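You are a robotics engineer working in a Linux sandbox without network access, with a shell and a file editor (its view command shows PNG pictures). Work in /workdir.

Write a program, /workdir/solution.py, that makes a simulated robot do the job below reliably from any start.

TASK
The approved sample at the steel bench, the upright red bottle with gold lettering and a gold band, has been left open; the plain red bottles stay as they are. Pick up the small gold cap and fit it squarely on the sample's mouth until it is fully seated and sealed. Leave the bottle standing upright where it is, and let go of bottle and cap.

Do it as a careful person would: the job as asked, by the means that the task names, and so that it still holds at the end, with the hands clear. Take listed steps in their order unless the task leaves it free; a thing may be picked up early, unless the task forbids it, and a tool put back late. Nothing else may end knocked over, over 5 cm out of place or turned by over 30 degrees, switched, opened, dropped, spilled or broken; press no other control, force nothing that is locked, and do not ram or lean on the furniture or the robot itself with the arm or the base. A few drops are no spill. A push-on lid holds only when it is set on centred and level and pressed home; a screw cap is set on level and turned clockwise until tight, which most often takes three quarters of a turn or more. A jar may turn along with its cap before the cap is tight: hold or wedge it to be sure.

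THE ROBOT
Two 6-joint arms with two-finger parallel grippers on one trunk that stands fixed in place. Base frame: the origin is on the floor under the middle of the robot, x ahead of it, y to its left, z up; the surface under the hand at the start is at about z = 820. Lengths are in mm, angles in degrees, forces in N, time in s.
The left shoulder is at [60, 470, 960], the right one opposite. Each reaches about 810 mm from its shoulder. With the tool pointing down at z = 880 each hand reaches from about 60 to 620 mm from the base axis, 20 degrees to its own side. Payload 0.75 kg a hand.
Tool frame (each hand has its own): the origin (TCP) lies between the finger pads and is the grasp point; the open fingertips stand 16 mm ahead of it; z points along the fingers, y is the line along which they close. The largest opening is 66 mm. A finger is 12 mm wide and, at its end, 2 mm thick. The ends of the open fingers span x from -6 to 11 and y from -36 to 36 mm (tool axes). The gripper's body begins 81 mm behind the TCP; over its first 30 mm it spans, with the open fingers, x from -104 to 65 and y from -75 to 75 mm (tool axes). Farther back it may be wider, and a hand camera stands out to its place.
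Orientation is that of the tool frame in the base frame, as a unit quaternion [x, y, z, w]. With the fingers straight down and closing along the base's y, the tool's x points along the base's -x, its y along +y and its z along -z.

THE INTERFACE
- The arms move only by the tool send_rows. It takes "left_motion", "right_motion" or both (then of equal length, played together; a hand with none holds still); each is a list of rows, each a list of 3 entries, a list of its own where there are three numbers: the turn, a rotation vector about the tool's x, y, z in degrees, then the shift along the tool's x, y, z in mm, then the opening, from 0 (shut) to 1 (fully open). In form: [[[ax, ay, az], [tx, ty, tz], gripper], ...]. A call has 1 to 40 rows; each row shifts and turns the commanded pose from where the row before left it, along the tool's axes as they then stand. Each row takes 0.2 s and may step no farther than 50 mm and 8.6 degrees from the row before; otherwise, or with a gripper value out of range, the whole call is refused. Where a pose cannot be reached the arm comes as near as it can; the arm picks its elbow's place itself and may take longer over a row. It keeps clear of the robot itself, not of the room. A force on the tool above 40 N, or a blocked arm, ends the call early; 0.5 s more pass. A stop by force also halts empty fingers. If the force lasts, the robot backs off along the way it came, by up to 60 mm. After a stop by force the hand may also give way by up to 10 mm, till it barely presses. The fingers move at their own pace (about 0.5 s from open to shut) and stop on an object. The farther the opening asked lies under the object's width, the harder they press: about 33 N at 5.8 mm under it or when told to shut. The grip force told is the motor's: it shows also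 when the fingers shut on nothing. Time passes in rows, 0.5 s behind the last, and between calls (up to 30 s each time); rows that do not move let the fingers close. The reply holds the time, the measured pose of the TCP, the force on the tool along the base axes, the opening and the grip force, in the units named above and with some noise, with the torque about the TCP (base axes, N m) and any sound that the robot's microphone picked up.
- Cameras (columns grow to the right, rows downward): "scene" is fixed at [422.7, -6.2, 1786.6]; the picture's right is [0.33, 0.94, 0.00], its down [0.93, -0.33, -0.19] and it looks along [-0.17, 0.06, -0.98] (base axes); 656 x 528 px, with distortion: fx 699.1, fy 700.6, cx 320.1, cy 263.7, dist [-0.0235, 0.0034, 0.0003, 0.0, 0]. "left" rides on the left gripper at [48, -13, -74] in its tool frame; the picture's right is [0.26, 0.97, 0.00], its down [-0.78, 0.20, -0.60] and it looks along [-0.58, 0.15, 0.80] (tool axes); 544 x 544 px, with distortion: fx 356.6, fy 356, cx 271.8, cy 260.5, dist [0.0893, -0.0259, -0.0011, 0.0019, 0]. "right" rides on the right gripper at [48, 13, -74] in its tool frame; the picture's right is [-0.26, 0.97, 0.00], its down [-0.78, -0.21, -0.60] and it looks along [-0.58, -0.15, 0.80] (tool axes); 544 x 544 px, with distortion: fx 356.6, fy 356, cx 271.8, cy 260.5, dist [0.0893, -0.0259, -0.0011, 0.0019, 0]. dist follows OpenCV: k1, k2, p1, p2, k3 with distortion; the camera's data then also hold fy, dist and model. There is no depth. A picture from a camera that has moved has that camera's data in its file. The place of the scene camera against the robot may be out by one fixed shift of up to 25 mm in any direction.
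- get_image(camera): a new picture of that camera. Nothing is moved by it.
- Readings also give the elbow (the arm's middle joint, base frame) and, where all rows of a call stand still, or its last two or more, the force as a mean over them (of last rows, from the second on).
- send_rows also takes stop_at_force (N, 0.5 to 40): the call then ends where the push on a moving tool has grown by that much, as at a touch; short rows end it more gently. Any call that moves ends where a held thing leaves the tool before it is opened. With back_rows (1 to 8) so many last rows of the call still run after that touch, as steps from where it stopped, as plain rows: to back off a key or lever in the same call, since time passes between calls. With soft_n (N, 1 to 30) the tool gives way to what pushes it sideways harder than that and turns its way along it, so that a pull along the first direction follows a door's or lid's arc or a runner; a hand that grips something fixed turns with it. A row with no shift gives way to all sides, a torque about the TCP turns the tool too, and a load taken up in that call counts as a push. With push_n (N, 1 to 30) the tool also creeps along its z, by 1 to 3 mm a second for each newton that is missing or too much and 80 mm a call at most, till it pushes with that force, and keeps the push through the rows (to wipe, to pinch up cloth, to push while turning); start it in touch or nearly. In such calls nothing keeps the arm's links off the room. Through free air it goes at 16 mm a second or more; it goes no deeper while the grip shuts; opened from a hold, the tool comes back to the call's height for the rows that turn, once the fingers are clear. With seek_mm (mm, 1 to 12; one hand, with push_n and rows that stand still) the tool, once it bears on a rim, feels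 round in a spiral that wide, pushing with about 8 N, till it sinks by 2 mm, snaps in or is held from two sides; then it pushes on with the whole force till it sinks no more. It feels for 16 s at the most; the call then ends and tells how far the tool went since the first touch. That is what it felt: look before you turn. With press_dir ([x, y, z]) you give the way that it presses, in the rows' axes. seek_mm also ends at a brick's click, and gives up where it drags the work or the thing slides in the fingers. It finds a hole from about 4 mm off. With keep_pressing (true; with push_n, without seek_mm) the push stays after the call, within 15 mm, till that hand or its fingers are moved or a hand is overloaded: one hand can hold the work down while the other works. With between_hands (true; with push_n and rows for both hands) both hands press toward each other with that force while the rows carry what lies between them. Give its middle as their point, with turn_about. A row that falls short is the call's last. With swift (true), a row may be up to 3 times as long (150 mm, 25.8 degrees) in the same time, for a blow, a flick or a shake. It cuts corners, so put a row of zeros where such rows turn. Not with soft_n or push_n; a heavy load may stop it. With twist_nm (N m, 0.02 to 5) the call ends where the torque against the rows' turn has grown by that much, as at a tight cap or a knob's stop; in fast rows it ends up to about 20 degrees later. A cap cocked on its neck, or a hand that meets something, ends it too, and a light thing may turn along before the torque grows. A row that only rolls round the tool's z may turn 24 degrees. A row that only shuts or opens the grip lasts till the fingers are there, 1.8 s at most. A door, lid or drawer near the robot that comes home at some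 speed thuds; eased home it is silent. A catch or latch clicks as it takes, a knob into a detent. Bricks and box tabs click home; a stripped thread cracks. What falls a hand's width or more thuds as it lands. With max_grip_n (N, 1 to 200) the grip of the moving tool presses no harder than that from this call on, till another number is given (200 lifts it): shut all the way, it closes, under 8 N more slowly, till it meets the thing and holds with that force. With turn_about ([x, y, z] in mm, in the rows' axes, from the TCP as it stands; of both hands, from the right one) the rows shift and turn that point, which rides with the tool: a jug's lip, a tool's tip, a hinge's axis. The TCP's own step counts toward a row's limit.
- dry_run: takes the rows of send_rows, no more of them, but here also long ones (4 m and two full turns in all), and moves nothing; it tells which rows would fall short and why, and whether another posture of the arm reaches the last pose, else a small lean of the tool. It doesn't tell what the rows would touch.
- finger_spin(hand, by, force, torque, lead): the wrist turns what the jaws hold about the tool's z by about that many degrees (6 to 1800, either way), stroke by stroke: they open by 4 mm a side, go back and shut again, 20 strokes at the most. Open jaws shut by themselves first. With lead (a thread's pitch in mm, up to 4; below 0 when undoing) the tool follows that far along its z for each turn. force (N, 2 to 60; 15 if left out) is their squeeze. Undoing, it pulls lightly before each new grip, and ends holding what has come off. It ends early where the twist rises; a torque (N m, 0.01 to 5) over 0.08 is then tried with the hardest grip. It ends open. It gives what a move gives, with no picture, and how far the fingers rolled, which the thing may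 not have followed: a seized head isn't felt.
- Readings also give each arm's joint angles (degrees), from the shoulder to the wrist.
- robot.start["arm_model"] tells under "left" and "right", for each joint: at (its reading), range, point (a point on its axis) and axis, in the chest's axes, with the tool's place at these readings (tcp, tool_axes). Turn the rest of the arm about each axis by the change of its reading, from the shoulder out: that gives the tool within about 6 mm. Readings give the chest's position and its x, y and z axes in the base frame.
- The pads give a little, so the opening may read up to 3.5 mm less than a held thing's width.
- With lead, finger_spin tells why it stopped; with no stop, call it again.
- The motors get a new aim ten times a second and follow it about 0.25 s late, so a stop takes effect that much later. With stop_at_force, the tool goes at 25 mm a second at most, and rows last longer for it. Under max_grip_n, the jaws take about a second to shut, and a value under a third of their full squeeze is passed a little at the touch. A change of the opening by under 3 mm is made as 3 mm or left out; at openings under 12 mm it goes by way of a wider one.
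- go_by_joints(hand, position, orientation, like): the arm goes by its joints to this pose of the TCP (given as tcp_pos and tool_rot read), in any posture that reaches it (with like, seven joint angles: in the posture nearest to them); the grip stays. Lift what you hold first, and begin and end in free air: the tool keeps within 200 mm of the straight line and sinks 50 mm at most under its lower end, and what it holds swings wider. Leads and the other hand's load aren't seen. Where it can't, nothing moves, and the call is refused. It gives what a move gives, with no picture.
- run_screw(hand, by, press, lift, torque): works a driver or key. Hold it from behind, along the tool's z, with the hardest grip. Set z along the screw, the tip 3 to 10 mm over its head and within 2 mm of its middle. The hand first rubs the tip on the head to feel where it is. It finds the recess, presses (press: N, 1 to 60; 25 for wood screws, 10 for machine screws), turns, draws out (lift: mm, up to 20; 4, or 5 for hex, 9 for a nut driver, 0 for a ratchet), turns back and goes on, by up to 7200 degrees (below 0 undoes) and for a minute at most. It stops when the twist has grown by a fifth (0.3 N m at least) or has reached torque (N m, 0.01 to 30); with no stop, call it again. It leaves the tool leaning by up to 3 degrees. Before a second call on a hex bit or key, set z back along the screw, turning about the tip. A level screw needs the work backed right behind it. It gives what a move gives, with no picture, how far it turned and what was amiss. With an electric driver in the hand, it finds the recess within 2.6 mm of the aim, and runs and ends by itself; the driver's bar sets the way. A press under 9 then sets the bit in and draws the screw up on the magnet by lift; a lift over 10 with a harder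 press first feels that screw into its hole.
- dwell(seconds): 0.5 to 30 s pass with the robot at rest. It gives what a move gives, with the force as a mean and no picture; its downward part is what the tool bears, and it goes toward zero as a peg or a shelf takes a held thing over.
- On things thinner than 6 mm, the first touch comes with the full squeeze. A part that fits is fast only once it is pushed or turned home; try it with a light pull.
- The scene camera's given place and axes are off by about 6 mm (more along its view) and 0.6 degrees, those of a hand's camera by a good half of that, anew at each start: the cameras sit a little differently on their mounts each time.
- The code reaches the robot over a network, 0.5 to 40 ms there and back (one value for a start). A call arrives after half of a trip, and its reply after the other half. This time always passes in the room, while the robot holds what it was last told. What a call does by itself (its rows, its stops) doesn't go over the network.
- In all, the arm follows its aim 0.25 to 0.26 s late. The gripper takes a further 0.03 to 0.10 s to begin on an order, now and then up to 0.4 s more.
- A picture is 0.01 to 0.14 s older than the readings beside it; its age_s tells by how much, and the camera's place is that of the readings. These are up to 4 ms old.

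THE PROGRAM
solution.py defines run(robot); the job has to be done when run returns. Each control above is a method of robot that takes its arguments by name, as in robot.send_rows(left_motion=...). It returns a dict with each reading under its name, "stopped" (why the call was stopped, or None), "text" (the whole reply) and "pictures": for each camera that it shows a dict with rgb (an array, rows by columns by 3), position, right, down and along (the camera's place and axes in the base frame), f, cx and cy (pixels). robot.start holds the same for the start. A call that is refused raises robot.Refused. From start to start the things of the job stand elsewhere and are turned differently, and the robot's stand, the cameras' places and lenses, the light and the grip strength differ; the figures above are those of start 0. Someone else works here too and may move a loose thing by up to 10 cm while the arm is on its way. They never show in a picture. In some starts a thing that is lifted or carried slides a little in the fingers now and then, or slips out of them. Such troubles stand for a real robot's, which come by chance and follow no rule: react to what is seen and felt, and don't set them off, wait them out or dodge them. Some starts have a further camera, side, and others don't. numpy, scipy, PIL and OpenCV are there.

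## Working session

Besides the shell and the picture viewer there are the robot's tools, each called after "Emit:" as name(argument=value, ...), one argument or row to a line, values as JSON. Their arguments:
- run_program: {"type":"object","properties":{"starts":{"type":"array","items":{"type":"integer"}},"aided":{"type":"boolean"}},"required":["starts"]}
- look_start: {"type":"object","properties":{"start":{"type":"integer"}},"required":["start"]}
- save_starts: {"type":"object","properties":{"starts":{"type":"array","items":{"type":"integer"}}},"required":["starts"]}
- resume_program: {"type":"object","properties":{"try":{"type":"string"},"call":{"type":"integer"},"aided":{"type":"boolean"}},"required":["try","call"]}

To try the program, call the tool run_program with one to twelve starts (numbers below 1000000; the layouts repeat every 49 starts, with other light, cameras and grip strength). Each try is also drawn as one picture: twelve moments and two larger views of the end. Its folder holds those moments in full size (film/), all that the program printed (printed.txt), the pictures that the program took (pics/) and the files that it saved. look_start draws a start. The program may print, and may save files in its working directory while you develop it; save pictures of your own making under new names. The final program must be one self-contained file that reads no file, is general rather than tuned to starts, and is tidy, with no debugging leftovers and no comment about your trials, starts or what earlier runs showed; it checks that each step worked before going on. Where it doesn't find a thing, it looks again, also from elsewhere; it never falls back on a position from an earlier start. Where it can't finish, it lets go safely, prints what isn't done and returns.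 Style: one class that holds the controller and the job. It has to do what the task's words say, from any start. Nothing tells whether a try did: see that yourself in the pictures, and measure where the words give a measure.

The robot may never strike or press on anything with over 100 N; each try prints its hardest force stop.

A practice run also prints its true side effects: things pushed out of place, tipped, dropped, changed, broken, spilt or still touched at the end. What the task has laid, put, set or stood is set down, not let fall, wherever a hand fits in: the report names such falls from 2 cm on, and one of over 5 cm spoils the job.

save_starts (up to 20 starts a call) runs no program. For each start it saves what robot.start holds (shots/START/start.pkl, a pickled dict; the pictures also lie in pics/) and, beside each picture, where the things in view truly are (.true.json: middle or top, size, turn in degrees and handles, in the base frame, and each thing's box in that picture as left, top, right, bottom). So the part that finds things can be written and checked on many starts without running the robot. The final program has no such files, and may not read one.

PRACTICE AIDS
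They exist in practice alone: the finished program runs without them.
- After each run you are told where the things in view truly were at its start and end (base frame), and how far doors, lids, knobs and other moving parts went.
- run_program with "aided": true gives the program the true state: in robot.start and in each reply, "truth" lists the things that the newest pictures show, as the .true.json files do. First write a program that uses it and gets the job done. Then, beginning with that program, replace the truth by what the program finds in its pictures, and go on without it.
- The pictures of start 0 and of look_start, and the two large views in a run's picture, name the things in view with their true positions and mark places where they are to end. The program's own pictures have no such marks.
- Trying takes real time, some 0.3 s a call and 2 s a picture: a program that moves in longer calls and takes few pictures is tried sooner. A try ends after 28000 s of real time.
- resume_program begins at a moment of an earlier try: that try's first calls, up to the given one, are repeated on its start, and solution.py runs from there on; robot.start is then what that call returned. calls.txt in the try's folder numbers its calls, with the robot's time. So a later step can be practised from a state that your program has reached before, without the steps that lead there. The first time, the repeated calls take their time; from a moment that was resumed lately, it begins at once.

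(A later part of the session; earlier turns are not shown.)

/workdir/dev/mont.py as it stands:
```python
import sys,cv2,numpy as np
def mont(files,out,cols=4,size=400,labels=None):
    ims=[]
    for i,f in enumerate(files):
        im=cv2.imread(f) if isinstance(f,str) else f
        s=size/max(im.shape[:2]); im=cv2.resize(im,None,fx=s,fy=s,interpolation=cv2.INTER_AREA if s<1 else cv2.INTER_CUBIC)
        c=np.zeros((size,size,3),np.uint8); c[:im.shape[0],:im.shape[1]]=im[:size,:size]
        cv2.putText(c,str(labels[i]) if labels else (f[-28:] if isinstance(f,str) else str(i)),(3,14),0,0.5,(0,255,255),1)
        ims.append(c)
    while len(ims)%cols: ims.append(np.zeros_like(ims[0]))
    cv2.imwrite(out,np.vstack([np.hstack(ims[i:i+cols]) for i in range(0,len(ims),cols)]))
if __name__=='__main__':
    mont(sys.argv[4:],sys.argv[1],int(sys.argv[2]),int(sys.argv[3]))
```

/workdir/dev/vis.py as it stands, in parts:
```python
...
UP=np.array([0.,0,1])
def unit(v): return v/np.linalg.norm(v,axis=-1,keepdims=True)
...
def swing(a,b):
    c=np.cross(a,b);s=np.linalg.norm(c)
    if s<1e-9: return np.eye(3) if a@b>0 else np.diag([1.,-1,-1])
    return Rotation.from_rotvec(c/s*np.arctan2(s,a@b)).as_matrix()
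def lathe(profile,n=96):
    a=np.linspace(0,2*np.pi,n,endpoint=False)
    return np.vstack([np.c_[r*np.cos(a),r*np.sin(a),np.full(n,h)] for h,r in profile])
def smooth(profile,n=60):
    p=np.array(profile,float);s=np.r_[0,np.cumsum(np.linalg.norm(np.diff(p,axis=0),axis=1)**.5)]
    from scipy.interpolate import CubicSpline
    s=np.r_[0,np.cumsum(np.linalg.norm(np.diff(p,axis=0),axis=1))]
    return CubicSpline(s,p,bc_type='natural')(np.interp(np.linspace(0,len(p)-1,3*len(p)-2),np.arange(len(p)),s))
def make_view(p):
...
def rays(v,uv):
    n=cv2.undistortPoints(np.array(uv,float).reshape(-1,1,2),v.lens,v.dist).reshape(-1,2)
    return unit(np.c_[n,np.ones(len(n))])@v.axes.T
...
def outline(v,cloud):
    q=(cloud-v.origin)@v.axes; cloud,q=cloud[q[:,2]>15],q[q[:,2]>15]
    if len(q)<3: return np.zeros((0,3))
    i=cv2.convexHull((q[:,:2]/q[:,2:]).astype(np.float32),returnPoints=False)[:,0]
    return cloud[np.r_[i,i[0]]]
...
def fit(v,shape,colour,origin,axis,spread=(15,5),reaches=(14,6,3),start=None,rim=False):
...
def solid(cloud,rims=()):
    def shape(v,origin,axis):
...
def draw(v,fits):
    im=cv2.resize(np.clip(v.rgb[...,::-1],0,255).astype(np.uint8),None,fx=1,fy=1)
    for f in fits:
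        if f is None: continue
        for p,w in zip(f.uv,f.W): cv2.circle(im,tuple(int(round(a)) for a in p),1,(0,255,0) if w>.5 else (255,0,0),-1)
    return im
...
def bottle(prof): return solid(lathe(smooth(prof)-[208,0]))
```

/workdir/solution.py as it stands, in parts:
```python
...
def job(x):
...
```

View /workdir/dev/m2.png

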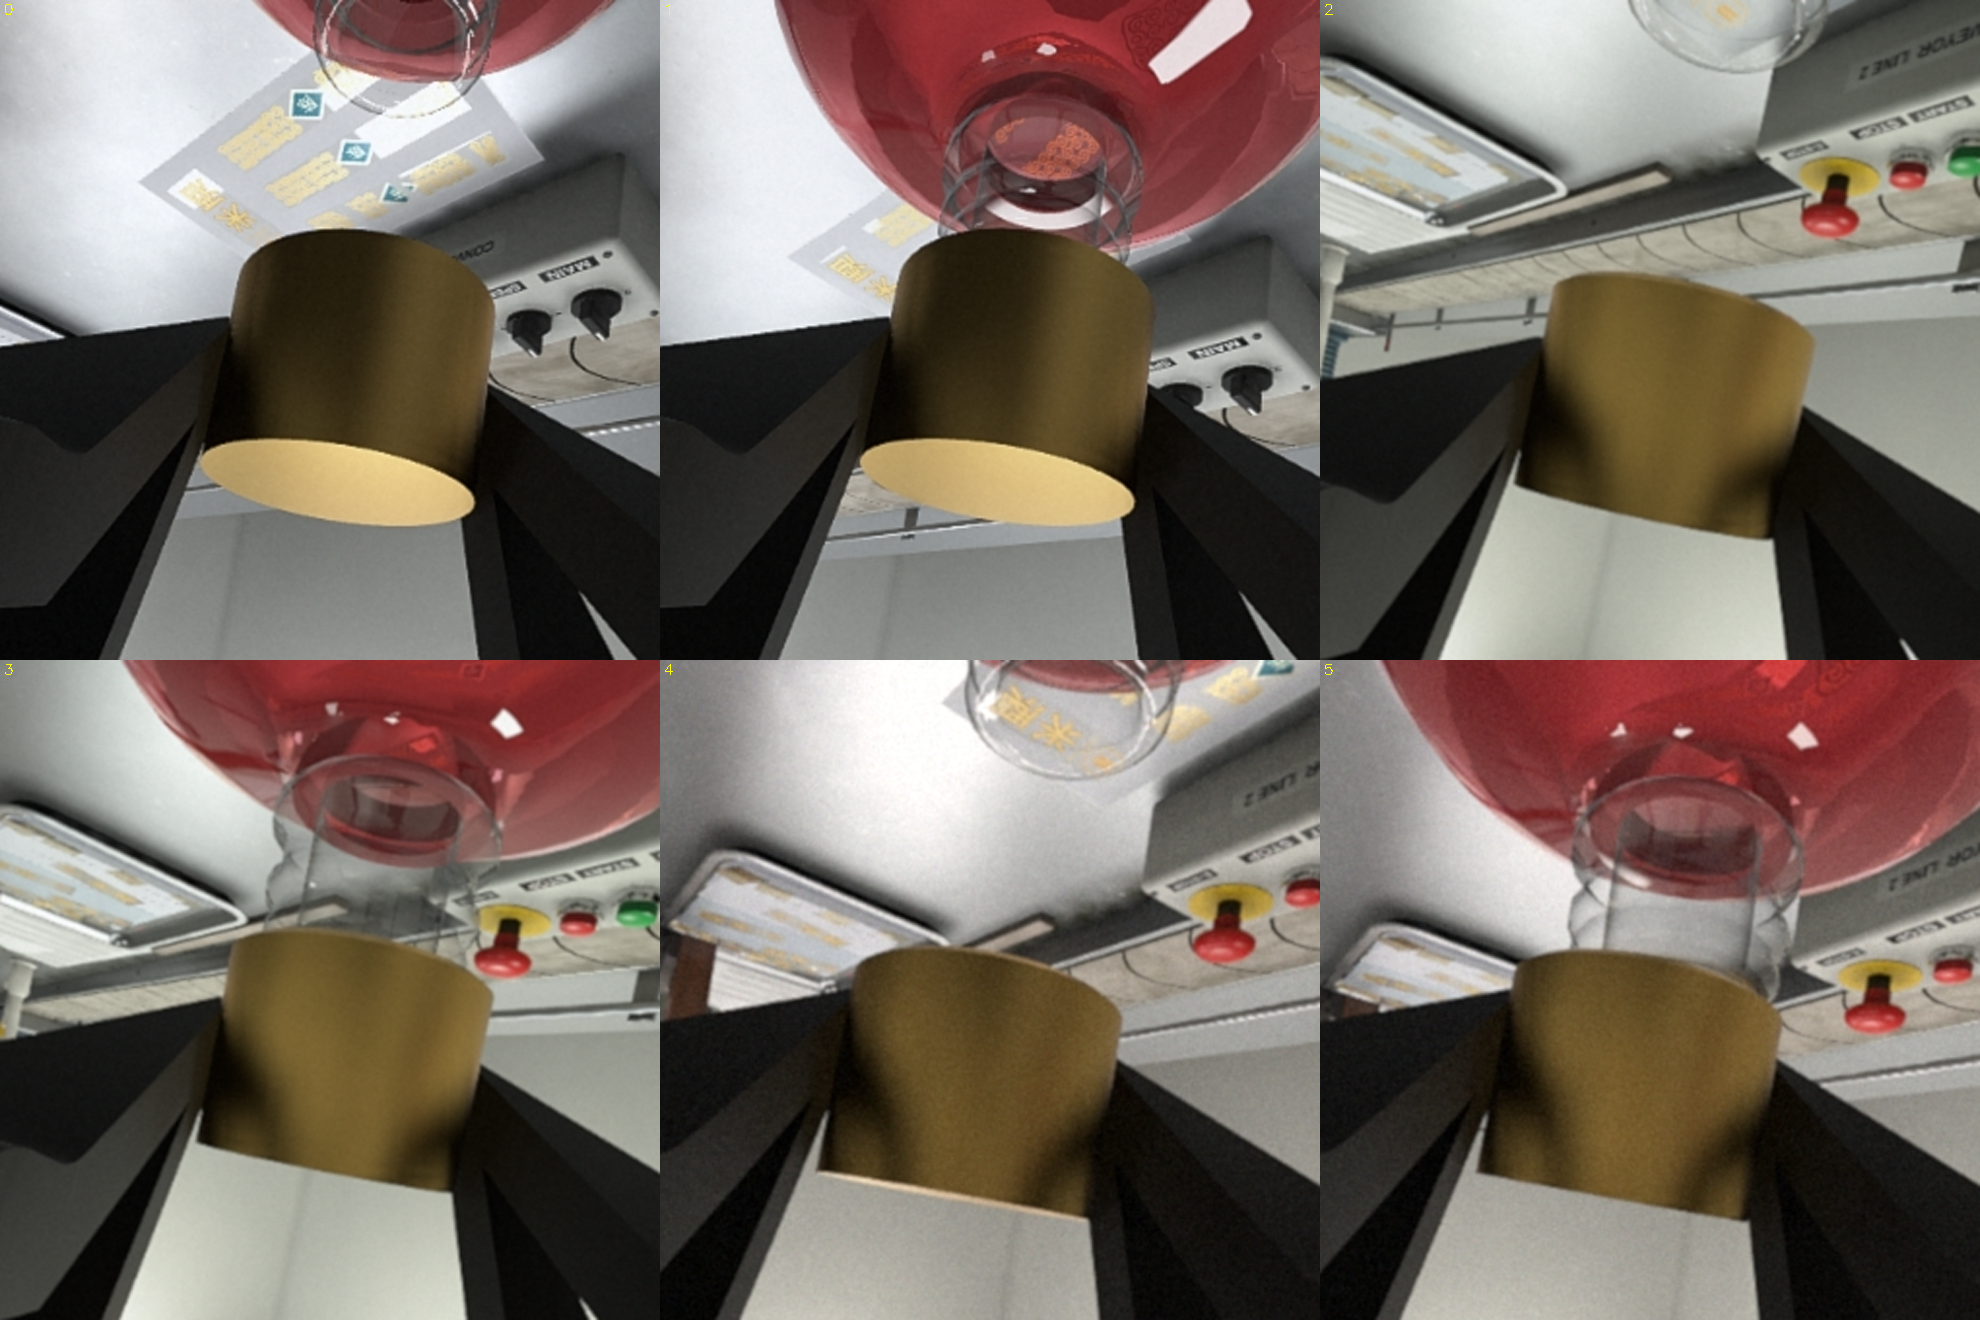

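```bash
cd /workdir; cat > dev/b2.py <<'E'
import sys,pickle,time
sys.path.insert(0,'dev')
from vis import *
from mont import mont
np.set_printoptions(precision=2,suppress=True,linewidth=200)
K=pickle.load(open('dev/bviews.pkl','rb'))
V=[make_view(k[0]) for k in K]
prof=np.array([(3,33),(8,37),(40,40),(80,43.2),(115,46.2),(138,48.3),(152,48),(163,44.5),(172,37),(178,27),(181,17)],float)
def normals(p):
    t=unit(np.gradient(p,axis=0));return np.c_[-t[:,1],t[:,0]]
def sup(v,prof,f):
    c=f.origin+lathe(smooth(prof)-[208,0])@swing(UP,f.axis).T
    q=(outline(v,c)-v.origin)@v.axes;q=q[:,:2]/q[:,2:]*v.lens[0,0]
    return (q@f.n.T).max(0)
O=[k[2] for k in K]
for it in range(8):
    B=bottle(prof);N=normals(prof);H=np.zeros((len(prof),)*2);g=np.zeros(len(prof));tot=[];F=[]
    for i,v in enumerate(V):
        f=fit(v,B,v.red,K[i][1],UP,(20,3),start=O[i],reaches=(14,8,5,3));F.append(f)
        if f.support<.55: continue
        O[i]=f.origin
        s0=sup(v,prof,f);A=[]
        for j in range(len(prof)):
            p=prof.copy();p[j]+=.2*N[j];A.append((sup(v,p,f)-s0)/.2)
        A=np.array(A).T;W=f.W/1.5**2
        AJ=(A.T*W)@f.J
        H+=(A.T*W)@A-AJ@f.cov@AJ.T;g+=(A.T*W)@f.res
        tot.append((f.support,np.sqrt((f.W*f.res**2).sum()/f.W.sum()),f.bias))
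    H+=np.eye(len(prof))*2;H[5,5]+=1e4
    d=np.linalg.solve(H,g);prof+=d[:,None]*N
    print(it,len(tot),np.mean(tot,0),d)
print(prof.round(1).tolist())
for k,f in zip(K,F): print(f.origin-k[1],np.degrees(f.axis[:2]),'%.2f'%f.support,end=' | ')
mont([draw(v,[f]) for v,f in zip(V,F)][1::2][:15],'dev/m1.png',5,400)
E
python3 dev/b2.py
```

```text
0 41 [ 0.69  0.59 -0.11] [ 0.66  0.54 -0.95  0.24 -0.87 -0.01  0.23  0.32  0.1  -0.27  0.3 ]
1 41 [ 0.7   0.59 -0.09] [ 0.33  0.09 -0.57 -0.07  0.99 -0.    0.01  0.23 -0.08 -0.12  0.09]
2 42 [ 0.7   0.59 -0.11] [ 0.95  0.55 -0.9   0.21 -0.78 -0.01  0.07  0.18 -0.08 -0.28  0.01]
3 42 [ 0.71  0.57 -0.12] [ 1.41  0.36 -0.37 -0.11  0.85 -0.01 -0.12  0.05 -0.11 -0.21 -0.  ]
4 43 [ 0.71  0.57 -0.12] [ 1.31  0.37  0.21 -0.17 -1.05 -0.    0.03  0.1  -0.08 -0.03  0.24]
5 43 [ 0.72  0.56 -0.1 ] [ 0.99 -0.09 -0.04  0.09 -0.5  -0.    0.01  0.1  -0.08 -0.03  0.39]
6 43 [ 0.73  0.53 -0.1 ] [ 0.16 -0.36  0.04  0.04 -0.36 -0.   -0.03  0.09 -0.04 -0.27  0.33]
7 43 [ 0.73  0.52 -0.09] [ 0.11 -0.05 -0.02  0.09 -0.6  -0.    0.06  0.04 -0.07 -0.17  0.12]
[[0.3, 38.2], [7.8, 38.4], [40.2, 37.4], [80.0, 43.5], [115.2, 43.9], [138.0, 48.3], [152.0, 48.3], [163.5, 45.5], [171.6, 36.7], [176.8, 26.4], [182.4, 17.6]]
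[ 52.72  -1.16 -26.81] [-3.04 -6.72] 0.65 | [11.14  2.82 10.31] [-2.25 -1.92] 0.74 | [ 5.21  4.45 13.47] [-1.29 -1.24] 0.57 | [2.91 3.62 9.95] [-4.5 -2. ] 0.70 | [-0.81  3.45  0.38] [-3.83  4.9 ] 0.55 | [0.42 1.67 0.57] [-0.3   3.81] 0.91 | [4.99 3.41 9.8 ] [-2.61 -1.71] 0.71 | [1.02 0.53 0.2 ] [0.91 2.34] 0.75 | [5.16 3.62 9.79] [-2.57 -1.68] 0.71 | [ 1.78 -0.12  0.32] [1.3  1.72] 0.72 | [5.13 3.53 9.69] [-2.57 -1.71] 0.71 | [ 5.08 -2.47  0.11] [3.62 0.28] 0.87 | [5.03 3.47 9.81] [-2.58 -1.72] 0.71 | [ 0.24 -5.04 -3.  ] [-1.05  2.81] 0.86 | [ -2.59  -5.77 -10.98] [0.14 2.06] 0.84 | [  4.2    0.56 -12.06] [1.83 2.99] 0.67 | [-1.34 -5.36 -7.26] [-0.3  2.3] 0.78 | [ 0.21 -3.16  5.21] [-0.6   1.81] 0.56 | [ 0.3  -3.06  5.14] [-0.17  1.17] 0.60 | [-1.66 -5.3  -7.63] [-0.23  2.46] 0.76 | [-0.66 -2.88  5.8 ] [-0.85  0.56] 0.86 | [-2.58 -5.05 -7.41] [-0.41  2.63] 0.74 | [ 5.23 -5.31  5.05] [ 2.8  -0.83] 0.82 | [-1.7  -5.39 -7.75] [-0.24  2.32] 0.73 | [ -2.76 -13.42   1.22] [-5.52  4.82] 0.79 | [  9.76 -15.19  -8.38] [-0.1   2.43] 0.81 | [  0.17 -13.31  -6.9 ] [-2.01  1.06] 0.69 | [  5.85 -12.61  -4.75] [-0.64  2.35] 0.77 | [ 1.95  8.34 -2.24] [-1.49  5.75] 0.45 | [ 1.29  4.93 -0.67] [0.28 3.31] 0.61 | [-2.38  3.33  0.15] [1.24 2.73] 0.85 | [  5.59 -12.47  -4.4 ] [-0.65  2.42] 0.78 | [-0.16 -1.2   1.74] [ 1.13 -0.88] 0.82 | [  5.66 -11.9   -4.35] [-0.58  2.81] 0.76 | [-6.85  4.24  0.82] [-3.31  2.43] 0.81 | [  5.34 -12.74  -4.4 ] [-0.68  2.35] 0.76 | [-7.    5.74  4.11] [-1.38 -1.09] 0.59 | [-6.16 -5.69  2.66] [-2.11 -2.64] 0.64 | [-6.6  -5.83  3.17] [-2.26 -2.69] 0.64 | [-6.39 -5.69  3.21] [-2.12 -2.58] 0.64 | [10.28 -2.62  7.31] [ 2.44 -3.99] 0.69 | [ 2.8  -1.14  7.06] [-3.27 -2.32] 0.65 | [ 7.6  -3.8   6.96] [ 0.91 -4.73] 0.65 | [ 8.24 -3.36  7.5 ] [ 1.06 -4.31] 0.68 | [ 8.35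 -2.95  7.01] [ 1.32 -4.08] 0.68 | 
```

View /workdir/dev/m1.png

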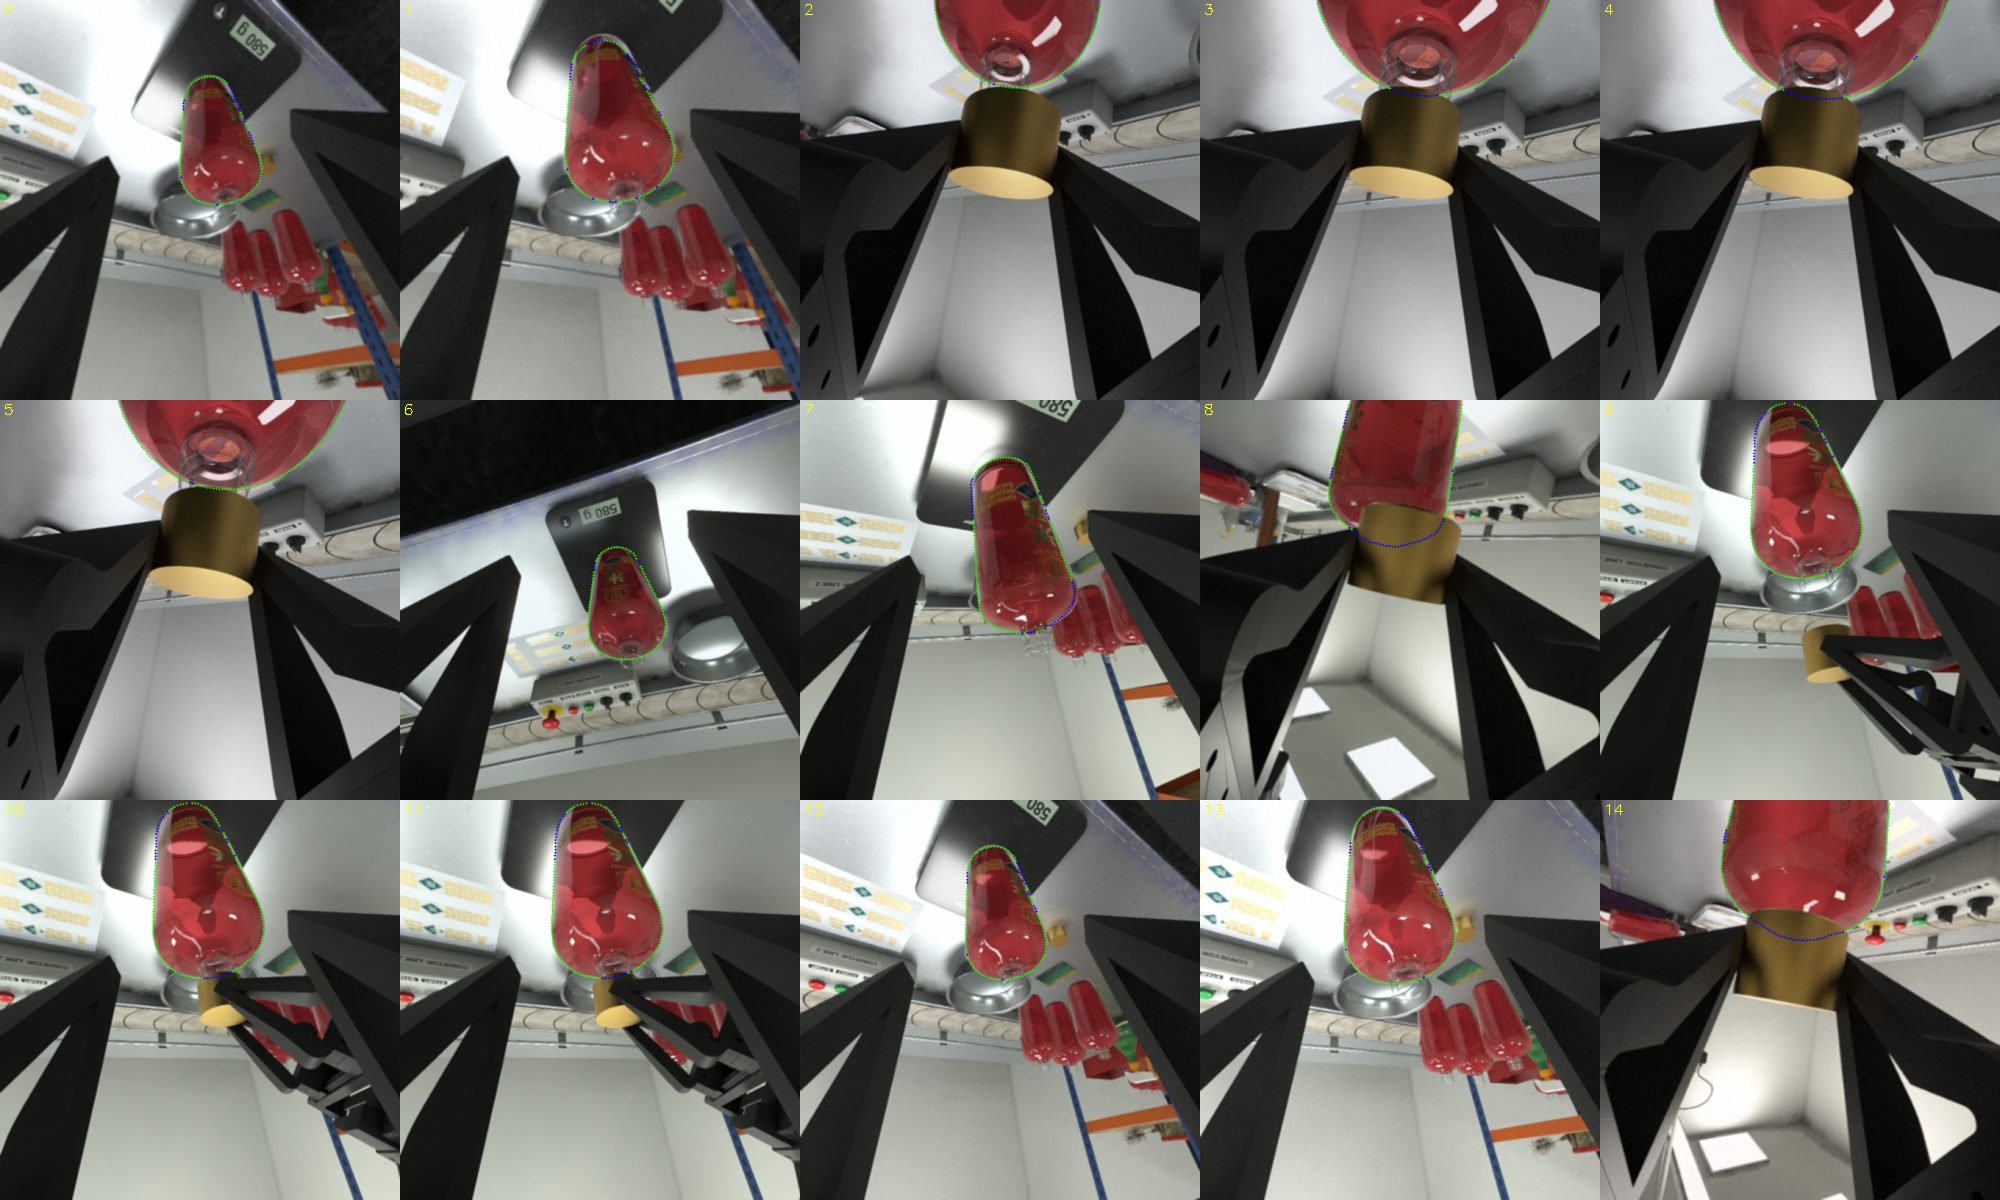

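```bash
cd /workdir; cat > dev/z.py <<'E'
import sys,pickle,json,glob;sys.path.insert(0,'dev')
from vis import *
np.set_printoptions(precision=1,suppress=True,linewidth=200)
S=pickle.load(open('shots/0/start.pkl','rb'))
print(S.keys())
for h in('left','right'): print(S['arm_model'][h])
cam=SimpleNamespace(origin=np.array([48,-13.6,-74]),axes=Rotation.from_matrix(np.array([[.26,.97,0],[-.78,.2,-.6],[-.58,.15,.8]]).T).as_matrix(),lens=np.array([[356.6,0,271.8],[0,356,271],[0,0,1]]),dist=np.array([.05,-.01,0,0,0]))
for uv,y in(((0,166),-36),((152,152),-33),((150,195),-33),((0,461),-33),((543,296),36),((394,221),33),((378,246),33),((440,541),33)):
    d=rays(cam,[uv])[0];print(uv,cam.origin+d*(y-cam.origin[1])/d[1])
D=[]
for s in range(40):
    for f in glob.glob(f'shots/{s}/**/*.true.json',recursive=True):
        t=json.load(open(f));t=t['things'] if isinstance(t,dict) else t
        b=[o for o in t if o['name']=='approved sample bottle']
        if b: break
    b=b[0]['centre'];S=pickle.load(open(f'shots/{s}/start.pkl','rb'))
    D.append((round(np.hypot(b[0]-60,b[1]-470)),s,round(b[0]),round(b[1]),round(S['pictures']['left']['f'])))
print(sorted(D))
E
python3 dev/z.py
```

```text
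dict_keys(['stopped', 'text', 't', 'left_tcp_pos', 'left_tool_rot', 'left_force', 'left_ft_torque', 'left_gripper_width', 'left_grip_force', 'left_joint angles', 'left_elbow', 'right_tcp_pos', 'right_tool_rot', 'right_force', 'right_ft_torque', 'right_gripper_width', 'right_grip_force', 'right_joint angles', 'right_elbow', 'chest position', 'chest axes', 'pictures', 'arm_model'])
{'at': [59.87, 16.78, 0.0, 49.03, 0.01, 114.92, 59.78], 'range': [[-175.0, 175.0], [-104.0, 70.0], [0.0, 0.0], [2.0, 178.0], [-175.0, 175.0], [-105.0, 126.0], [-175.0, 175.0]], 'point': [[60.0, 470.0, -48.1], [60.0, 470.0, 0.0], [60.0, 470.0, 0.0], [132.1, 345.8, 270.0], [223.7, 188.0, 352.0], [269.5, 109.1, 392.9], [268.8, 110.2, 288.2]], 'axis': [[0.0, 0.0, -1.0], [0.8649, 0.502, 0.0], [0.0, 0.0, 0.0], [0.8649, 0.502, 0.0], [-0.4579, 0.789, -0.4097], [0.8649, 0.5019, -0.0001], [0.0065, -0.0111, 0.9999]], 'slides': [False, False, False, False, False, False, False], 'tcp': [268.2, 111.3, 193.2], 'tool_axes': [[-1.0, 0.0008, 0.0058], [0.0008, 0.9999, 0.0111], [-0.0058, 0.0111, -0.9999]]}
{'at': [60.42, 24.89, 0.0, 36.28, 0.11, 119.64, 60.36], 'range': [[-175.0, 175.0], [-104.0, 70.0], [0.0, 0.0], [2.0, 178.0], [-175.0, 175.0], [-105.0, 126.0], [-175.0, 175.0]], 'point': [[60.0, -470.0, -48.0], [60.0, -470.0, 0.0], [60.0, -470.0, 0.0], [149.0, -313.2, 247.1], [235.5, -160.9, 343.6], [278.7, -84.7, 391.8], [277.8, -85.9, 287.1]], 'axis': [[0.0, 0.0, 1.0], [-0.8697, 0.4936, 0.0], [0.0, 0.0, 0.0], [-0.8697, 0.4936, 0.0], [0.4324, 0.7618, 0.4823], [-0.8701, 0.4928, 0.0016], [-0.0083, -0.0113, -0.9999]], 'slides': [False, False, False, False, False, False, False], 'tcp': [277.1, -86.9, 192.1], 'tool_axes': [[-1.0, -0.0012, 0.0075], [-0.0012, 0.9999, -0.0113], [-0.0075, -0.0113, -0.9999]]}
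(0, 166) [ 28.4 -36.  -39. ]
(152, 152) [ 14.6 -33.    8. ]
(150, 195) [  3.5 -33.    8.4]
(0, 461) [ -1.6 -33.  -53. ]
(543, 296) [ 23.1  36.  -31.4]
(394, 221) [ 8.5 33.  16.9]
(378, 246) [-1.3 33.  18.4]
(440, 541) [-16.7  33.  -51.4]
[(467, 7, 340, 96, 357), (536, 30, 440, 92, 357), (543, 36, 390, 39, 357), (544, 6, 340, 4, 357), (547, 12, 390, 34, 357), (559, 26, 340, -14, 357), (571, 28, 440, 44, 357), (586, 33, 340, -45, 357), (586, 34, 390, -14, 357), (591, 14, 340, -50, 357), (592, 22, 390, -21, 357), (597, 25, 390, -27, 357), (598, 13, 340, -58, 357), (602, 10, 390, -33, 357), (607, 8, 340, -68, 357), (608, 27, 390, -41, 357), (608, 29, 440, -5, 357), (619, 20, 390, -54, 357), (621, 0, 390, -56, 357), (627, 35, 440, -29, 357), (628, 38, 390, -64, 357), (633, 4, 340, -98, 357), (634, 3, 338, -100, 357), (635, 24, 390, -73, 357), (637, 1, 440, -41, 357), (640, 2, 390, -78, 357), (640, 16, 350, -100, 357), (641, 23, 354, -100, 357), (641, 39, 440, -46, 357), (646, 18, 390, -85, 357), (647, 15, 440, -54, 357), (660, 17, 440, -70, 357), (664, 9, 440, -74, 357), (682, 31, 344, -150, 357), (683, 5, 347, -150, 357), (688, 21, 390, -134, 357), (689, 37, 340, -160, 357), (708, 19, 440, -127, 357), (710, 32, 407, -150, 357), (720, 11, 440, -142, 357)]
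```

```bash
cd /workdir; cat > dev/main.py <<'E'
"""Fit the gold cap on the open sample bottle and press it home.

The arms are soft and read some millimetres off, so every fine step is steered
by sight: outlines of cap and bottle are fitted in the hand cameras, and only
their places relative to each other are trusted. One hand carries the cap while
the other watches from the side. Lengths are in mm, angles in degrees.
"""
from types import SimpleNamespace

import cv2
import numpy as np
from scipy.interpolate import CubicSpline
from scipy.spatial.transform import Rotation

HANDS = ("left", "right")
OTHER = {"left": "right", "right": "left"}
AHEAD, ASIDE, UP = np.eye(3)
TCP = np.zeros(3)

# The things of the job.
BENCH_HEIGHT = 820.0
CAP_RADIUS, CAP_HEIGHT = 18.5, 27.0
BOTTLE_RADIUS, BOTTLE_HEIGHT = 48.5, 208.0
SEAT_DEPTH = 22.5
BOTTLE_FOOT = (-207.5, 38.2)  # height from the mouth, radius
BOTTLE_SHOULDER = [(-76, 47.9), (-64, 48.6), (-54, 48.0), (-44.5, 45.3),
                   (-36.4, 36.7), (-30.8, 26.8), (-26, 17.6)]

# The arms. A posture is azimuth, shoulder, elbow and the wrist's rotation vector.
PLAY = np.array([0.15, 1.35, 0.55, 0.3, 0.35, 0.3])  # half of friction's dead band
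SAG = np.array([0.0, -0.65, -0.05, 0.0, -0.35, 0.0])  # the middle of that band
STIFFNESS = np.array([185e3, 185e3, 145e3, 60e3, 60e3, 60e3])  # N mm per radian
EASY_REACH, FULL_REACH = 515.0, 540.0  # from shoulder to wrist
TRAVEL_HEIGHT = BENCH_HEIGHT + 290
FINGERTIP = np.array([7.0, 0.0, 16.0])
FINGER = [(-6, 0, 16), (11, 0, 16), (-6, 3, 16), (11, 3, 16),
          (-18, 0, -55), (35, 0, -55), (-18, 20, -55), (35, 20, -55)]
HAND_CORNERS = np.array([(x, side * y, z) for side in (-1, 1) for x, y, z in [
    (0, 36, 16), (30, 80, -95), (-30, 80, -95), (-104, 30, -95), (65, 35, -85),
    (0, 40, -200)]])

GRIP_HEIGHT = 23.0  # of the TCP over the cap's rim
HOVER = 7.0


def unit(vector):
    return vector / (np.linalg.norm(vector, axis=-1, keepdims=True) + 1e-12)


def flat(vector):
    return vector * np.array([1.0, 1.0, 0.0])


def length(vector):
    return float(np.linalg.norm(vector))


def ramp(value, low, high):
    return np.clip((value - low) / (high - low), 0, 1)


def turn(vector):
    return Rotation.from_rotvec(vector, degrees=True).as_matrix()


def turn_vector(matrix):
    return Rotation.from_matrix(matrix).as_rotvec(degrees=True)


def swing(start, end):
    """The shortest turn from one direction to another."""
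    axis = np.cross(start, end) + 1e-9 * ASIDE
    return turn(unit(axis) * np.degrees(np.arctan2(length(axis), start @ end)))


def bearing(vector):
    return np.degrees(np.arctan2(vector[1], vector[0]))


def leaning(azimuth, lean):
    """Tool axes with the fingers raised from straight down toward an azimuth."""
    return turn(UP * azimuth) @ turn(ASIDE * (180 - lean))


def ring(height, radius, angles):
    return np.c_[radius * np.cos(angles), radius * np.sin(angles),
                 np.full(len(angles), height)]


def lathe(profile):
    angles = np.linspace(0, 2 * np.pi, 96, endpoint=False)
    return np.vstack([ring(height, radius, angles) for height, radius in profile])


def rounded(profile):
    way = np.r_[0, np.cumsum(np.linalg.norm(np.diff(profile, axis=0), axis=1))]
    return CubicSpline(way, profile, bc_type="natural")(np.linspace(0, way[-1], 25))


# Solids of revolution. The cap's origin is the middle of its rim, the bottle's
# that of its mouth. Rims are (height, the way that the end face looks).
CAP = SimpleNamespace(
    colour="gold", cloud=lathe([(0, CAP_RADIUS), (CAP_HEIGHT, CAP_RADIUS)]),
    rims=[(CAP_HEIGHT, 1), (0, -1)], foot=0.0, middle=CAP_HEIGHT / 2, areas=(250, 3500))
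BOTTLE = SimpleNamespace(
    colour="red", cloud=lathe([BOTTLE_FOOT, *rounded(BOTTLE_SHOULDER)]),
    rims=[], foot=-BOTTLE_HEIGHT - 10, middle=-100.0, areas=(3000, 24000))


def make_view(picture):
    """A picture with its camera and soft maps of what is gold and what is red."""
    rgb = cv2.GaussianBlur(np.asarray(picture["rgb"], np.float32), (0, 0), 0.7)
    log = np.log(cv2.GaussianBlur(rgb, (0, 0), 0.8) + 8)
    redness, yellowness = log[..., 0] - log[..., 1], log[..., 1] - log[..., 2]
    grey = ((rgb[..., 1] > 50) & (rgb.max(2) < 235)
            & (abs(redness) < 0.3) & (abs(yellowness) < 0.3))
    if grey.any():
        redness = redness - np.median(redness[grey])
        yellowness = yellowness - np.median(yellowness[grey])
    axes = np.array([picture["right"], picture["down"], picture["along"]], float).T
    return SimpleNamespace(
        rgb=rgb,
        gold=(ramp(yellowness, 0.1, 0.35) * ramp(0.85 * yellowness - redness, 0, 0.1)
              * ramp(redness, -0.06, 0.03)),
        red=ramp(redness - np.maximum(yellowness, 0), 0.15, 0.45),
        fingers=np.zeros(rgb.shape[:2], np.float32),
        origin=np.array(picture["position"], float),
        axes=Rotation.from_matrix(axes).as_matrix(),
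        lens=np.array([[picture["f"], 0, picture["cx"]],
                       [0, picture.get("fy", picture["f"]), picture["cy"]], [0, 0, 1.0]]),
        dist=np.array(picture.get("dist", np.zeros(5)), float))


def project(view, points):
    local = (points - view.origin) @ view.axes
    x, y = np.moveaxis(np.clip(local[..., :2] / np.maximum(local[..., 2:], 1), -1.4, 1.4), -1, 0)
    k1, k2, p1, p2, k3 = view.dist
    square = x * x + y * y
    gain = 1 + square * (k1 + square * (k2 + square * k3))
    bent = np.stack([x * gain + 2 * p1 * x * y + p2 * (square + 2 * x * x),
                     y * gain + 2 * p2 * x * y + p1 * (square + 2 * y * y)], -1)
    return bent * np.diag(view.lens)[:2] + view.lens[:2, 2]


def in_picture(view, pixels, margin=2):
    size = np.array(view.rgb.shape[1::-1])
    return np.all((pixels >= margin) & (pixels < size - margin), -1)


def sample(image, pixels):
    grid = pixels.reshape(len(pixels), -1, 2).astype(np.float32)
    values = cv2.remap(image, grid, None, cv2.INTER_LINEAR, borderMode=cv2.BORDER_REPLICATE)
    return values.reshape(pixels.shape[:-1] + image.shape[2:])


def silhouette(view, cloud):
    """The closed line of those points that bound a convex thing in the view."""
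    local = (cloud - view.origin) @ view.axes
    seen = local[:, :2] / np.maximum(local[:, 2:], 10)
    order = cv2.convexHull(seen.astype(np.float32), returnPoints=False)[:, 0]
    return cloud[np.r_[order, order[0]]]


def stations(view, line):
    """Points every few pixels along a line, with its normals in the picture."""
    local = (line - view.origin) @ view.axes
    seen = np.c_[local[:, :2], np.ones(len(line))] / np.maximum(local[:, 2:], 10)
    way = np.r_[0, np.cumsum(np.linalg.norm(np.diff(seen[:, :2], axis=0), axis=1))]
    way *= view.lens[0, 0]

    def at(marks):
        x, y, nearness = (np.interp(marks, way, column) for column in seen.T)
        return view.origin + (np.c_[x, y, np.ones(len(x))] / nearness[:, None]) @ view.axes.T

    marks = np.arange(2, way[-1] - 1, np.clip(way[-1] / 100, 1.5, 4))
    marks = marks[in_picture(view, project(view, at(marks)))]
    tangents = unit(project(view, at(marks + 1)) - project(view, at(marks - 1)))
    return at(marks), np.c_[tangents[:, 1], -tangents[:, 0]]


def contour(view, solid, origin, axis):
    """Points on a solid's visible edges, their normals, and which are outline."""
    axes = swing(UP, axis)
    points, normals = stations(view, silhouette(view, origin + solid.cloud @ axes.T))
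    outline = len(points)
    eye = (view.origin - origin) @ axes
    away = length(eye[:2])
    for height, facing in solid.rims:
        if facing * (eye[2] - height) > 0.06 * away and away > 1.3 * CAP_RADIUS:
            angles = np.linspace(-0.8, 0.8, 25) * np.arccos(CAP_RADIUS / away)
            arc = ring(height, CAP_RADIUS, np.radians(bearing(eye)) + angles)
            more_points, more_normals = stations(view, origin + arc @ axes.T)
            points, normals = np.r_[points, more_points], np.r_[normals, more_normals]
    outer = np.arange(len(points)) < outline
    if len(points) and length(eye) > 125:
        free = sample(view.fingers, project(view, points)) < 0.5
        points, normals, outer = points[free], normals[free], outer[free]
    return points, normals, outer


def edge_choices(view, colour, pixels, normals, outer, reach):
    """Offsets of the edges across a contour, and how well each suits the solid."""
    offsets = np.arange(-reach - 5, reach + 5.1, 0.5)
    across = pixels[:, None] + offsets[:, None] * normals[:, None]
    tangents = np.c_[-normals[:, 1], normals[:, 0]]
    strips = across[:, :, None] + np.array([[-1.5], [0], [1.5]]) * tangents[:, None, None]
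    shades = sample(view.rgb, strips).mean(2)
    tint = cv2.blur(sample(colour, strips).mean(2), (9, 1))
    slope = np.linalg.norm(shades[:, 2:] - shades[:, :-2], axis=2)
    before, here, after = slope[:, 8:-10], slope[:, 9:-9], slope[:, 10:-8]
    within, beyond = tint[:, 4:-16], tint[:, 16:-4]
    suits = np.where(outer[:, None], ramp(within - beyond, -0.02, 0.5) * (1.15 - beyond),
                     tint[:, 10:-10])
    contrast = (here / (cv2.blur(shades.mean(2), (9, 1))[:, 10:-10] + 60)) ** 2
    peak = (here >= before) & (here > after) & in_picture(view, across[:, 10:-10], 1)
    shift = 0.25 * (before - after) / np.minimum(before - 2 * here + after, -1e-6)
    return offsets[10:-10] + shift * peak, peak * suits * contrast / (contrast + 0.01)


def rough_place(view, solid, origin, axis, radius):
    """The place near a guess where the solid's outline best encloses its colour."""
    points, normals, outer = contour(view, solid, origin, axis)
    if outer.sum() < 12:
        return origin
    every = max(1, outer.sum() // 50)
    points, normals = points[outer][::every], normals[outer][::every]
    colour = getattr(view, solid.colour)
    axes = swing(UP, unit(points.mean(0) - view.origin))
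    best = np.zeros(3)
    for span, depth, count in ((radius, radius, 25), (radius / 6, radius / 3, 7)):
        side = np.linspace(-span, span, count)
        grid = np.stack(np.meshgrid(side, side, np.linspace(-depth, depth, 7)), -1)
        shifts = best + grid.reshape(-1, 3) @ axes.T
        pixels = project(view, points + shifts[:, None])
        step = sum(sample(colour, pixels - gap * normals) - sample(colour, pixels + gap * normals)
                   for gap in (2, 6))
        best = shifts[(step * in_picture(view, pixels)).sum(1).argmax()]
    return origin + best


def fit(view, solid, guess, upright, radius, sway=3.0):
    """Fit a solid to the picture's edges, from a guess of its origin and axis.

    The result holds origin, axis, their covariance and the share of the
    contour that edges support.
    """
    origin, axis = rough_place(view, solid, guess, upright, radius), upright
    prior = np.diag(np.r_[[radius] * 3, [np.radians(sway)] * 3, 0.4] ** -2.0)
    for reach in (12, 6, 3):
        points, normals, outer = contour(view, solid, origin, axis)
        if len(points) < 25:
            return SimpleNamespace(origin=guess, axis=upright, support=0.0)
        pixels = project(view, points)
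        offsets, weights = edge_choices(
            view, getattr(view, solid.colour), pixels, normals, outer, reach)
        by_shift = np.stack([((project(view, points + 0.1 * way) - pixels) * normals).sum(1) * 10
                             for way in np.eye(3)], 1)
        by_tilt = np.cross(points - origin, by_shift) @ (np.eye(3) - np.outer(axis, axis))
        effect = np.c_[by_shift, by_tilt, outer]
        strayed = np.r_[origin - guess, np.cross(upright, axis), 0]
        change = np.zeros(7)
        for width in np.geomspace(reach / 2, max(reach / 7, 0.8), 10):
            shares = weights * np.exp(-0.5 * ((offsets - (effect @ change)[:, None]) / width) ** 2)
            shares /= shares.sum(1, keepdims=True) + 0.06
            trust = max(width, 1.5) ** -2
            system = trust * (effect.T * shares.sum(1)) @ effect + prior
            change = np.linalg.solve(
                system, trust * effect.T @ (shares * offsets).sum(1) - prior @ strayed)
        origin, axis = origin + change[:3], unit(axis + np.cross(change[3:6], axis))
    return SimpleNamespace(origin=origin, axis=axis, support=shares.sum(1).mean(),
                           spread=np.linalg.inv(system)[:6, :6])


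def patches(view, solid):
    """Rough origins for the patches that could be this solid on the bench."""
    mask = (getattr(view, solid.colour) > 0.5).astype(np.uint8)
    mask = cv2.morphologyEx(mask, cv2.MORPH_OPEN, np.ones((5, 5), np.uint8))
    _, _, stats, centres = cv2.connectedComponentsWithStats(mask)
    places = []
    for area, centre in zip(stats[1:, cv2.CC_STAT_AREA], centres[1:]):
        seen = cv2.undistortPoints(centre.reshape(1, 1, 2), view.lens, view.dist)
        ray = view.axes @ np.r_[seen.ravel(), 1]
        if ray[2] < -0.1:
            depth = (BENCH_HEIGHT + solid.middle - solid.foot - view.origin[2]) / ray[2]
            size = area * (depth / view.lens[0, 0]) ** 2 / length(ray)
            if depth > 0 and solid.areas[0] < size < solid.areas[1]:
                places.append(view.origin + depth * ray - solid.middle * UP)
    return places


def lettering(view, bottle):
    """The share of a bottle's near side that bears gold marks."""
    angles = np.radians(bearing(view.origin - bottle.origin) + np.linspace(-65, 65, 60))
    wall = np.array([ring(height, np.interp(height, (-208, -70), (38, 48)), angles)
                     for height in np.arange(-195, -70, 1.5)])
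    pixels = project(view, bottle.origin + wall @ swing(UP, bottle.axis).T)
    shades = np.log(sample(view.rgb, pixels) + 8)
    yellowness = shades[..., 1] - shades[..., 2]
    return np.mean(yellowness > np.percentile(yellowness, 35) + 0.25)


class CapFitter:
    """Controller for the two soft arms, and the job that they do."""

    def __init__(self, robot):
        self.robot = robot
        self.reading = robot.start
        self.fixed_cameras = [name for name in robot.start["pictures"] if name not in HANDS]
        self.arms = {hand: self.describe_arm(hand) for hand in HANDS}
        for hand in HANDS:
            self.arms[hand].aim = self.posture(hand)
        self.mouth = None  # of the sample, as last seen
        self.plain_bottles = []
        self.carrier = None  # the hand that holds the cap
        self.held = None  # the cap's rim and axis in that hand's tool frame
        self.capped = False
        self.snapped = False

    # ------------------------------------------------------------------ arms

    def describe_arm(self, hand):
        start = self.robot.start
        model = start["arm_model"][hand]
        shoulder, elbow, wrist = np.array(model["point"])[[1, 3, 5]]
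        position, axes = self.pose(hand)
        camera = start["pictures"][hand]
        return SimpleNamespace(
            shoulder=start["chest position"] + shoulder @ np.array(start["chest axes"]),
            upper=length(elbow - shoulder), fore=length(wrist - elbow),
            hand=length(model["tcp"] - wrist),
            eye=(camera["position"] - position) @ axes, sight=camera["along"] @ axes,
            play=PLAY.copy(), sag=SAG.copy(), opening=1.0, aim=None)

    def pose(self, hand):
        return (np.array(self.reading[hand + "_tcp_pos"], float),
                Rotation.from_quat(self.reading[hand + "_tool_rot"]).as_matrix())

    def where(self, hand, point):
        position, axes = self.pose(hand)
        return position + axes @ point

    def posture(self, hand):
        return self.inverse(hand, *self.pose(hand))

    def to_wrist(self, hand, position, axes):
        arm = self.arms[hand]
        return position - arm.hand * axes[:, 2] - arm.shoulder

    def forward(self, hand, posture):
        arm = self.arms[hand]
        upper = turn(UP * posture[0]) @ turn(ASIDE * posture[1])
        fore = upper @ turn(ASIDE * posture[2])
        axes = fore @ turn(posture[3:]) @ leaning(0, 90)
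        return (arm.shoulder + arm.upper * upper[:, 0] + arm.fore * fore[:, 0]
                + arm.hand * axes[:, 2]), axes

    def inverse(self, hand, position, axes):
        arm = self.arms[hand]
        wrist = self.to_wrist(hand, position, axes)
        cosine = (wrist @ wrist - arm.upper ** 2 - arm.fore ** 2) / (2 * arm.upper * arm.fore)
        bend = np.arccos(np.clip(cosine, -0.99, 0.99))
        rise = (np.arctan2(wrist[2], length(wrist[:2]))
                + np.arctan2(arm.fore * np.sin(bend), arm.upper + arm.fore * np.cos(bend)))
        shoulder, elbow = np.degrees([-rise, bend])
        fore = turn(UP * bearing(wrist)) @ turn(ASIDE * (shoulder + elbow))
        return np.r_[bearing(wrist), shoulder, elbow,
                     turn_vector(fore.T @ axes @ leaning(0, 90).T)]

    def levers(self, hand, point):
        """How far a point of the tool goes for a degree of each joint."""
        posture = self.posture(hand)
        poses = [self.forward(hand, posture + step) for step in 0.01 * np.eye(6)]
        moved = np.array([position + axes @ point for position, axes in poses])
        return (moved - self.where(hand, point)).T / 0.01

    def outward(self, hand, place, lean, skew=0.0):
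        return leaning(bearing(place - self.arms[hand].shoulder) + skew, lean)

    def stretch(self, hand, place, lean, skew=0.0):
        return length(self.to_wrist(hand, place, self.outward(hand, place, lean, skew)))

    def easy_lean(self, hand, place, least, most=55):
        """The smallest lean that lets the arm work at a place with a bent elbow."""
        return next((lean for lean in range(least, most)
                     if self.stretch(hand, place, lean) < EASY_REACH), most)

    # ---------------------------------------------------------------- motion

    def send(self, hand, aim, pace):
        """Take the commanded pose straight to that of a posture."""
        arm = self.arms[hand]
        start, axes = self.forward(hand, arm.aim)
        end, end_axes = self.forward(hand, aim)
        twist = turn_vector(axes.T @ end_axes)
        count = int(np.clip(np.ceil(max(length(end - start) / pace, length(twist) / 6)), 1, 38))
        rows = [[(twist / count).tolist(),
                 ((end - start) / count @ axes @ turn(twist * row / count)).tolist(), arm.opening]
                for row in range(count)]
        arm.aim = aim
        self.play(hand, rows)

    def play(self, hand, rows):
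        """Play rows, let the arm come to rest, and take in what the reply tells."""
        arm = self.arms[hand]
        rest = [[[0, 0, 0], [0, 0, 0], arm.opening]] * 2
        self.reading = self.robot.send_rows(**{hand + "_motion": rows + rest})
        if self.reading["stopped"]:
            arm.aim = self.posture(hand)
        if self.capped and any(line.startswith("heard") and "snap" in line
                               for line in self.reading["text"].splitlines()):
            self.snapped = True
        if self.carrier and self.reading[self.carrier + "_gripper_width"] < CAP_HEIGHT - 5:
            self.carrier = None
            raise RuntimeError("the cap slipped out of the fingers")

    def set_opening(self, hand, opening):
        self.arms[hand].opening = opening
        self.play(hand, [])

    def drive(self, hand, change, pace=30.0, free=True):
        """Turn the joints by so much, aiming beyond friction's dead band.

        Joints that are to stand still are aimed at the band's middle. Moves in
        free air also teach where the band lies.
        """
        arm = self.arms[hand]
        before, way = self.posture(hand), np.sign(change)
        self.send(hand, before + change + arm.sag + way * arm.play, pace)
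        if free and not self.reading["stopped"]:
            went = self.posture(hand) - before
            moved = abs(went) > 0.3 * PLAY
            way = np.where(moved, np.sign(went), way)
            error = arm.aim - before - went - arm.sag - way * arm.play
            error *= moved | (error * way > 0)
            arm.sag += 0.45 * error
            arm.play = np.clip(arm.play + 0.25 * way * error, 0.6 * PLAY, 1.5 * PLAY)

    def move(self, hand, place, axes, point=TCP, tolerance=20.0, pace=30.0):
        """Bring a point of the tool to a place, with the tool turned as given."""
        goal = self.inverse(hand, place - axes @ point, axes)
        self.drive(hand, goal - self.posture(hand), pace)
        for _ in range(4):
            error = place - self.where(hand, point)
            change = goal - self.posture(hand)
            change[abs(change) < 1 + tolerance / 10] = 0
            if length(error) < tolerance and not change[3:].any():
                return
            if length(error) < 25:
                levers = self.levers(hand, point)
                change[:3] = np.linalg.solve(levers[:, :3], error - levers[:, 3:] @ change[3:])
            self.drive(hand, change, min(pace, 15))
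        if length(place - self.where(hand, point)) > tolerance + 15:
            raise RuntimeError(f"the {hand} arm does not get where it is sent")

    def rise(self, hand):
        """Go up to travel height, drawing back as far as the elbow needs."""
        position, axes = self.pose(hand)
        if position[2] < TRAVEL_HEIGHT - 20:
            self.move(hand, self.overhead(hand, position, axes), axes)

    def overhead(self, hand, position, axes):
        place = flat(position) + UP * max(position[2], TRAVEL_HEIGHT)
        back = unit(flat(self.arms[hand].shoulder - place))
        for _ in range(25):
            if length(self.to_wrist(hand, place, axes)) > EASY_REACH:
                place += 10 * back
        return place

    def travel(self, hand, position, axes):
        """Go to a pose by a way that leads over the bottles."""
        if length(flat(position - self.pose(hand)[0])) > 60:
            self.rise(hand)
            if position[2] < TRAVEL_HEIGHT - 30:
                self.move(hand, self.overhead(hand, position, axes), axes)
        self.move(hand, position, axes)

    def rest(self, hand):
        shoulder = self.arms[hand].shoulder
        azimuth = -50 * np.sign(shoulder[1])
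        position = flat(shoulder) + turn(UP * azimuth) @ (270 * AHEAD) + UP * (TRAVEL_HEIGHT + 30)
        if length(position - self.pose(hand)[0]) > 25:
            self.travel(hand, position, leaning(azimuth, 10))

    # ----------------------------------------------------------------- sight

    def look(self, camera):
        view = make_view(self.robot.get_image(camera=camera)["pictures"][camera])
        if camera in HANDS:
            position, axes = self.pose(camera)
            half = self.reading[camera + "_gripper_width"] / 2
            for side in (-1, 1):
                corners = position + ((FINGER + half * ASIDE) * (1, side, 1)) @ axes.T
                local = (silhouette(view, corners) - view.origin) @ view.axes @ view.lens.T
                pixels = local[:, :2] / np.maximum(local[:, 2:], 10)
                cv2.fillConvexPoly(view.fingers, pixels.astype(np.int32), 1)
            dark = (view.rgb.max(2) < 110) & (view.gold + view.red < 0.5)
            near = cv2.dilate(view.fingers, np.ones((31, 31), np.uint8))
            view.fingers = cv2.dilate(near * dark, np.ones((9, 9), np.uint8))
        return view

    def vantage(self, hand, target, distance, lean, skew=0.0):
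        """The pose from which a hand's camera looks at a target."""
        arm = self.arms[hand]
        position = target
        for _ in range(4):
            axes = self.outward(hand, position, lean, skew)
            position = target - axes @ (arm.eye + distance * arm.sight)
        return position, axes

    def watch(self, hand, mouth):
        """Post a hand where it sees a whole bottle and leaves room for the other."""
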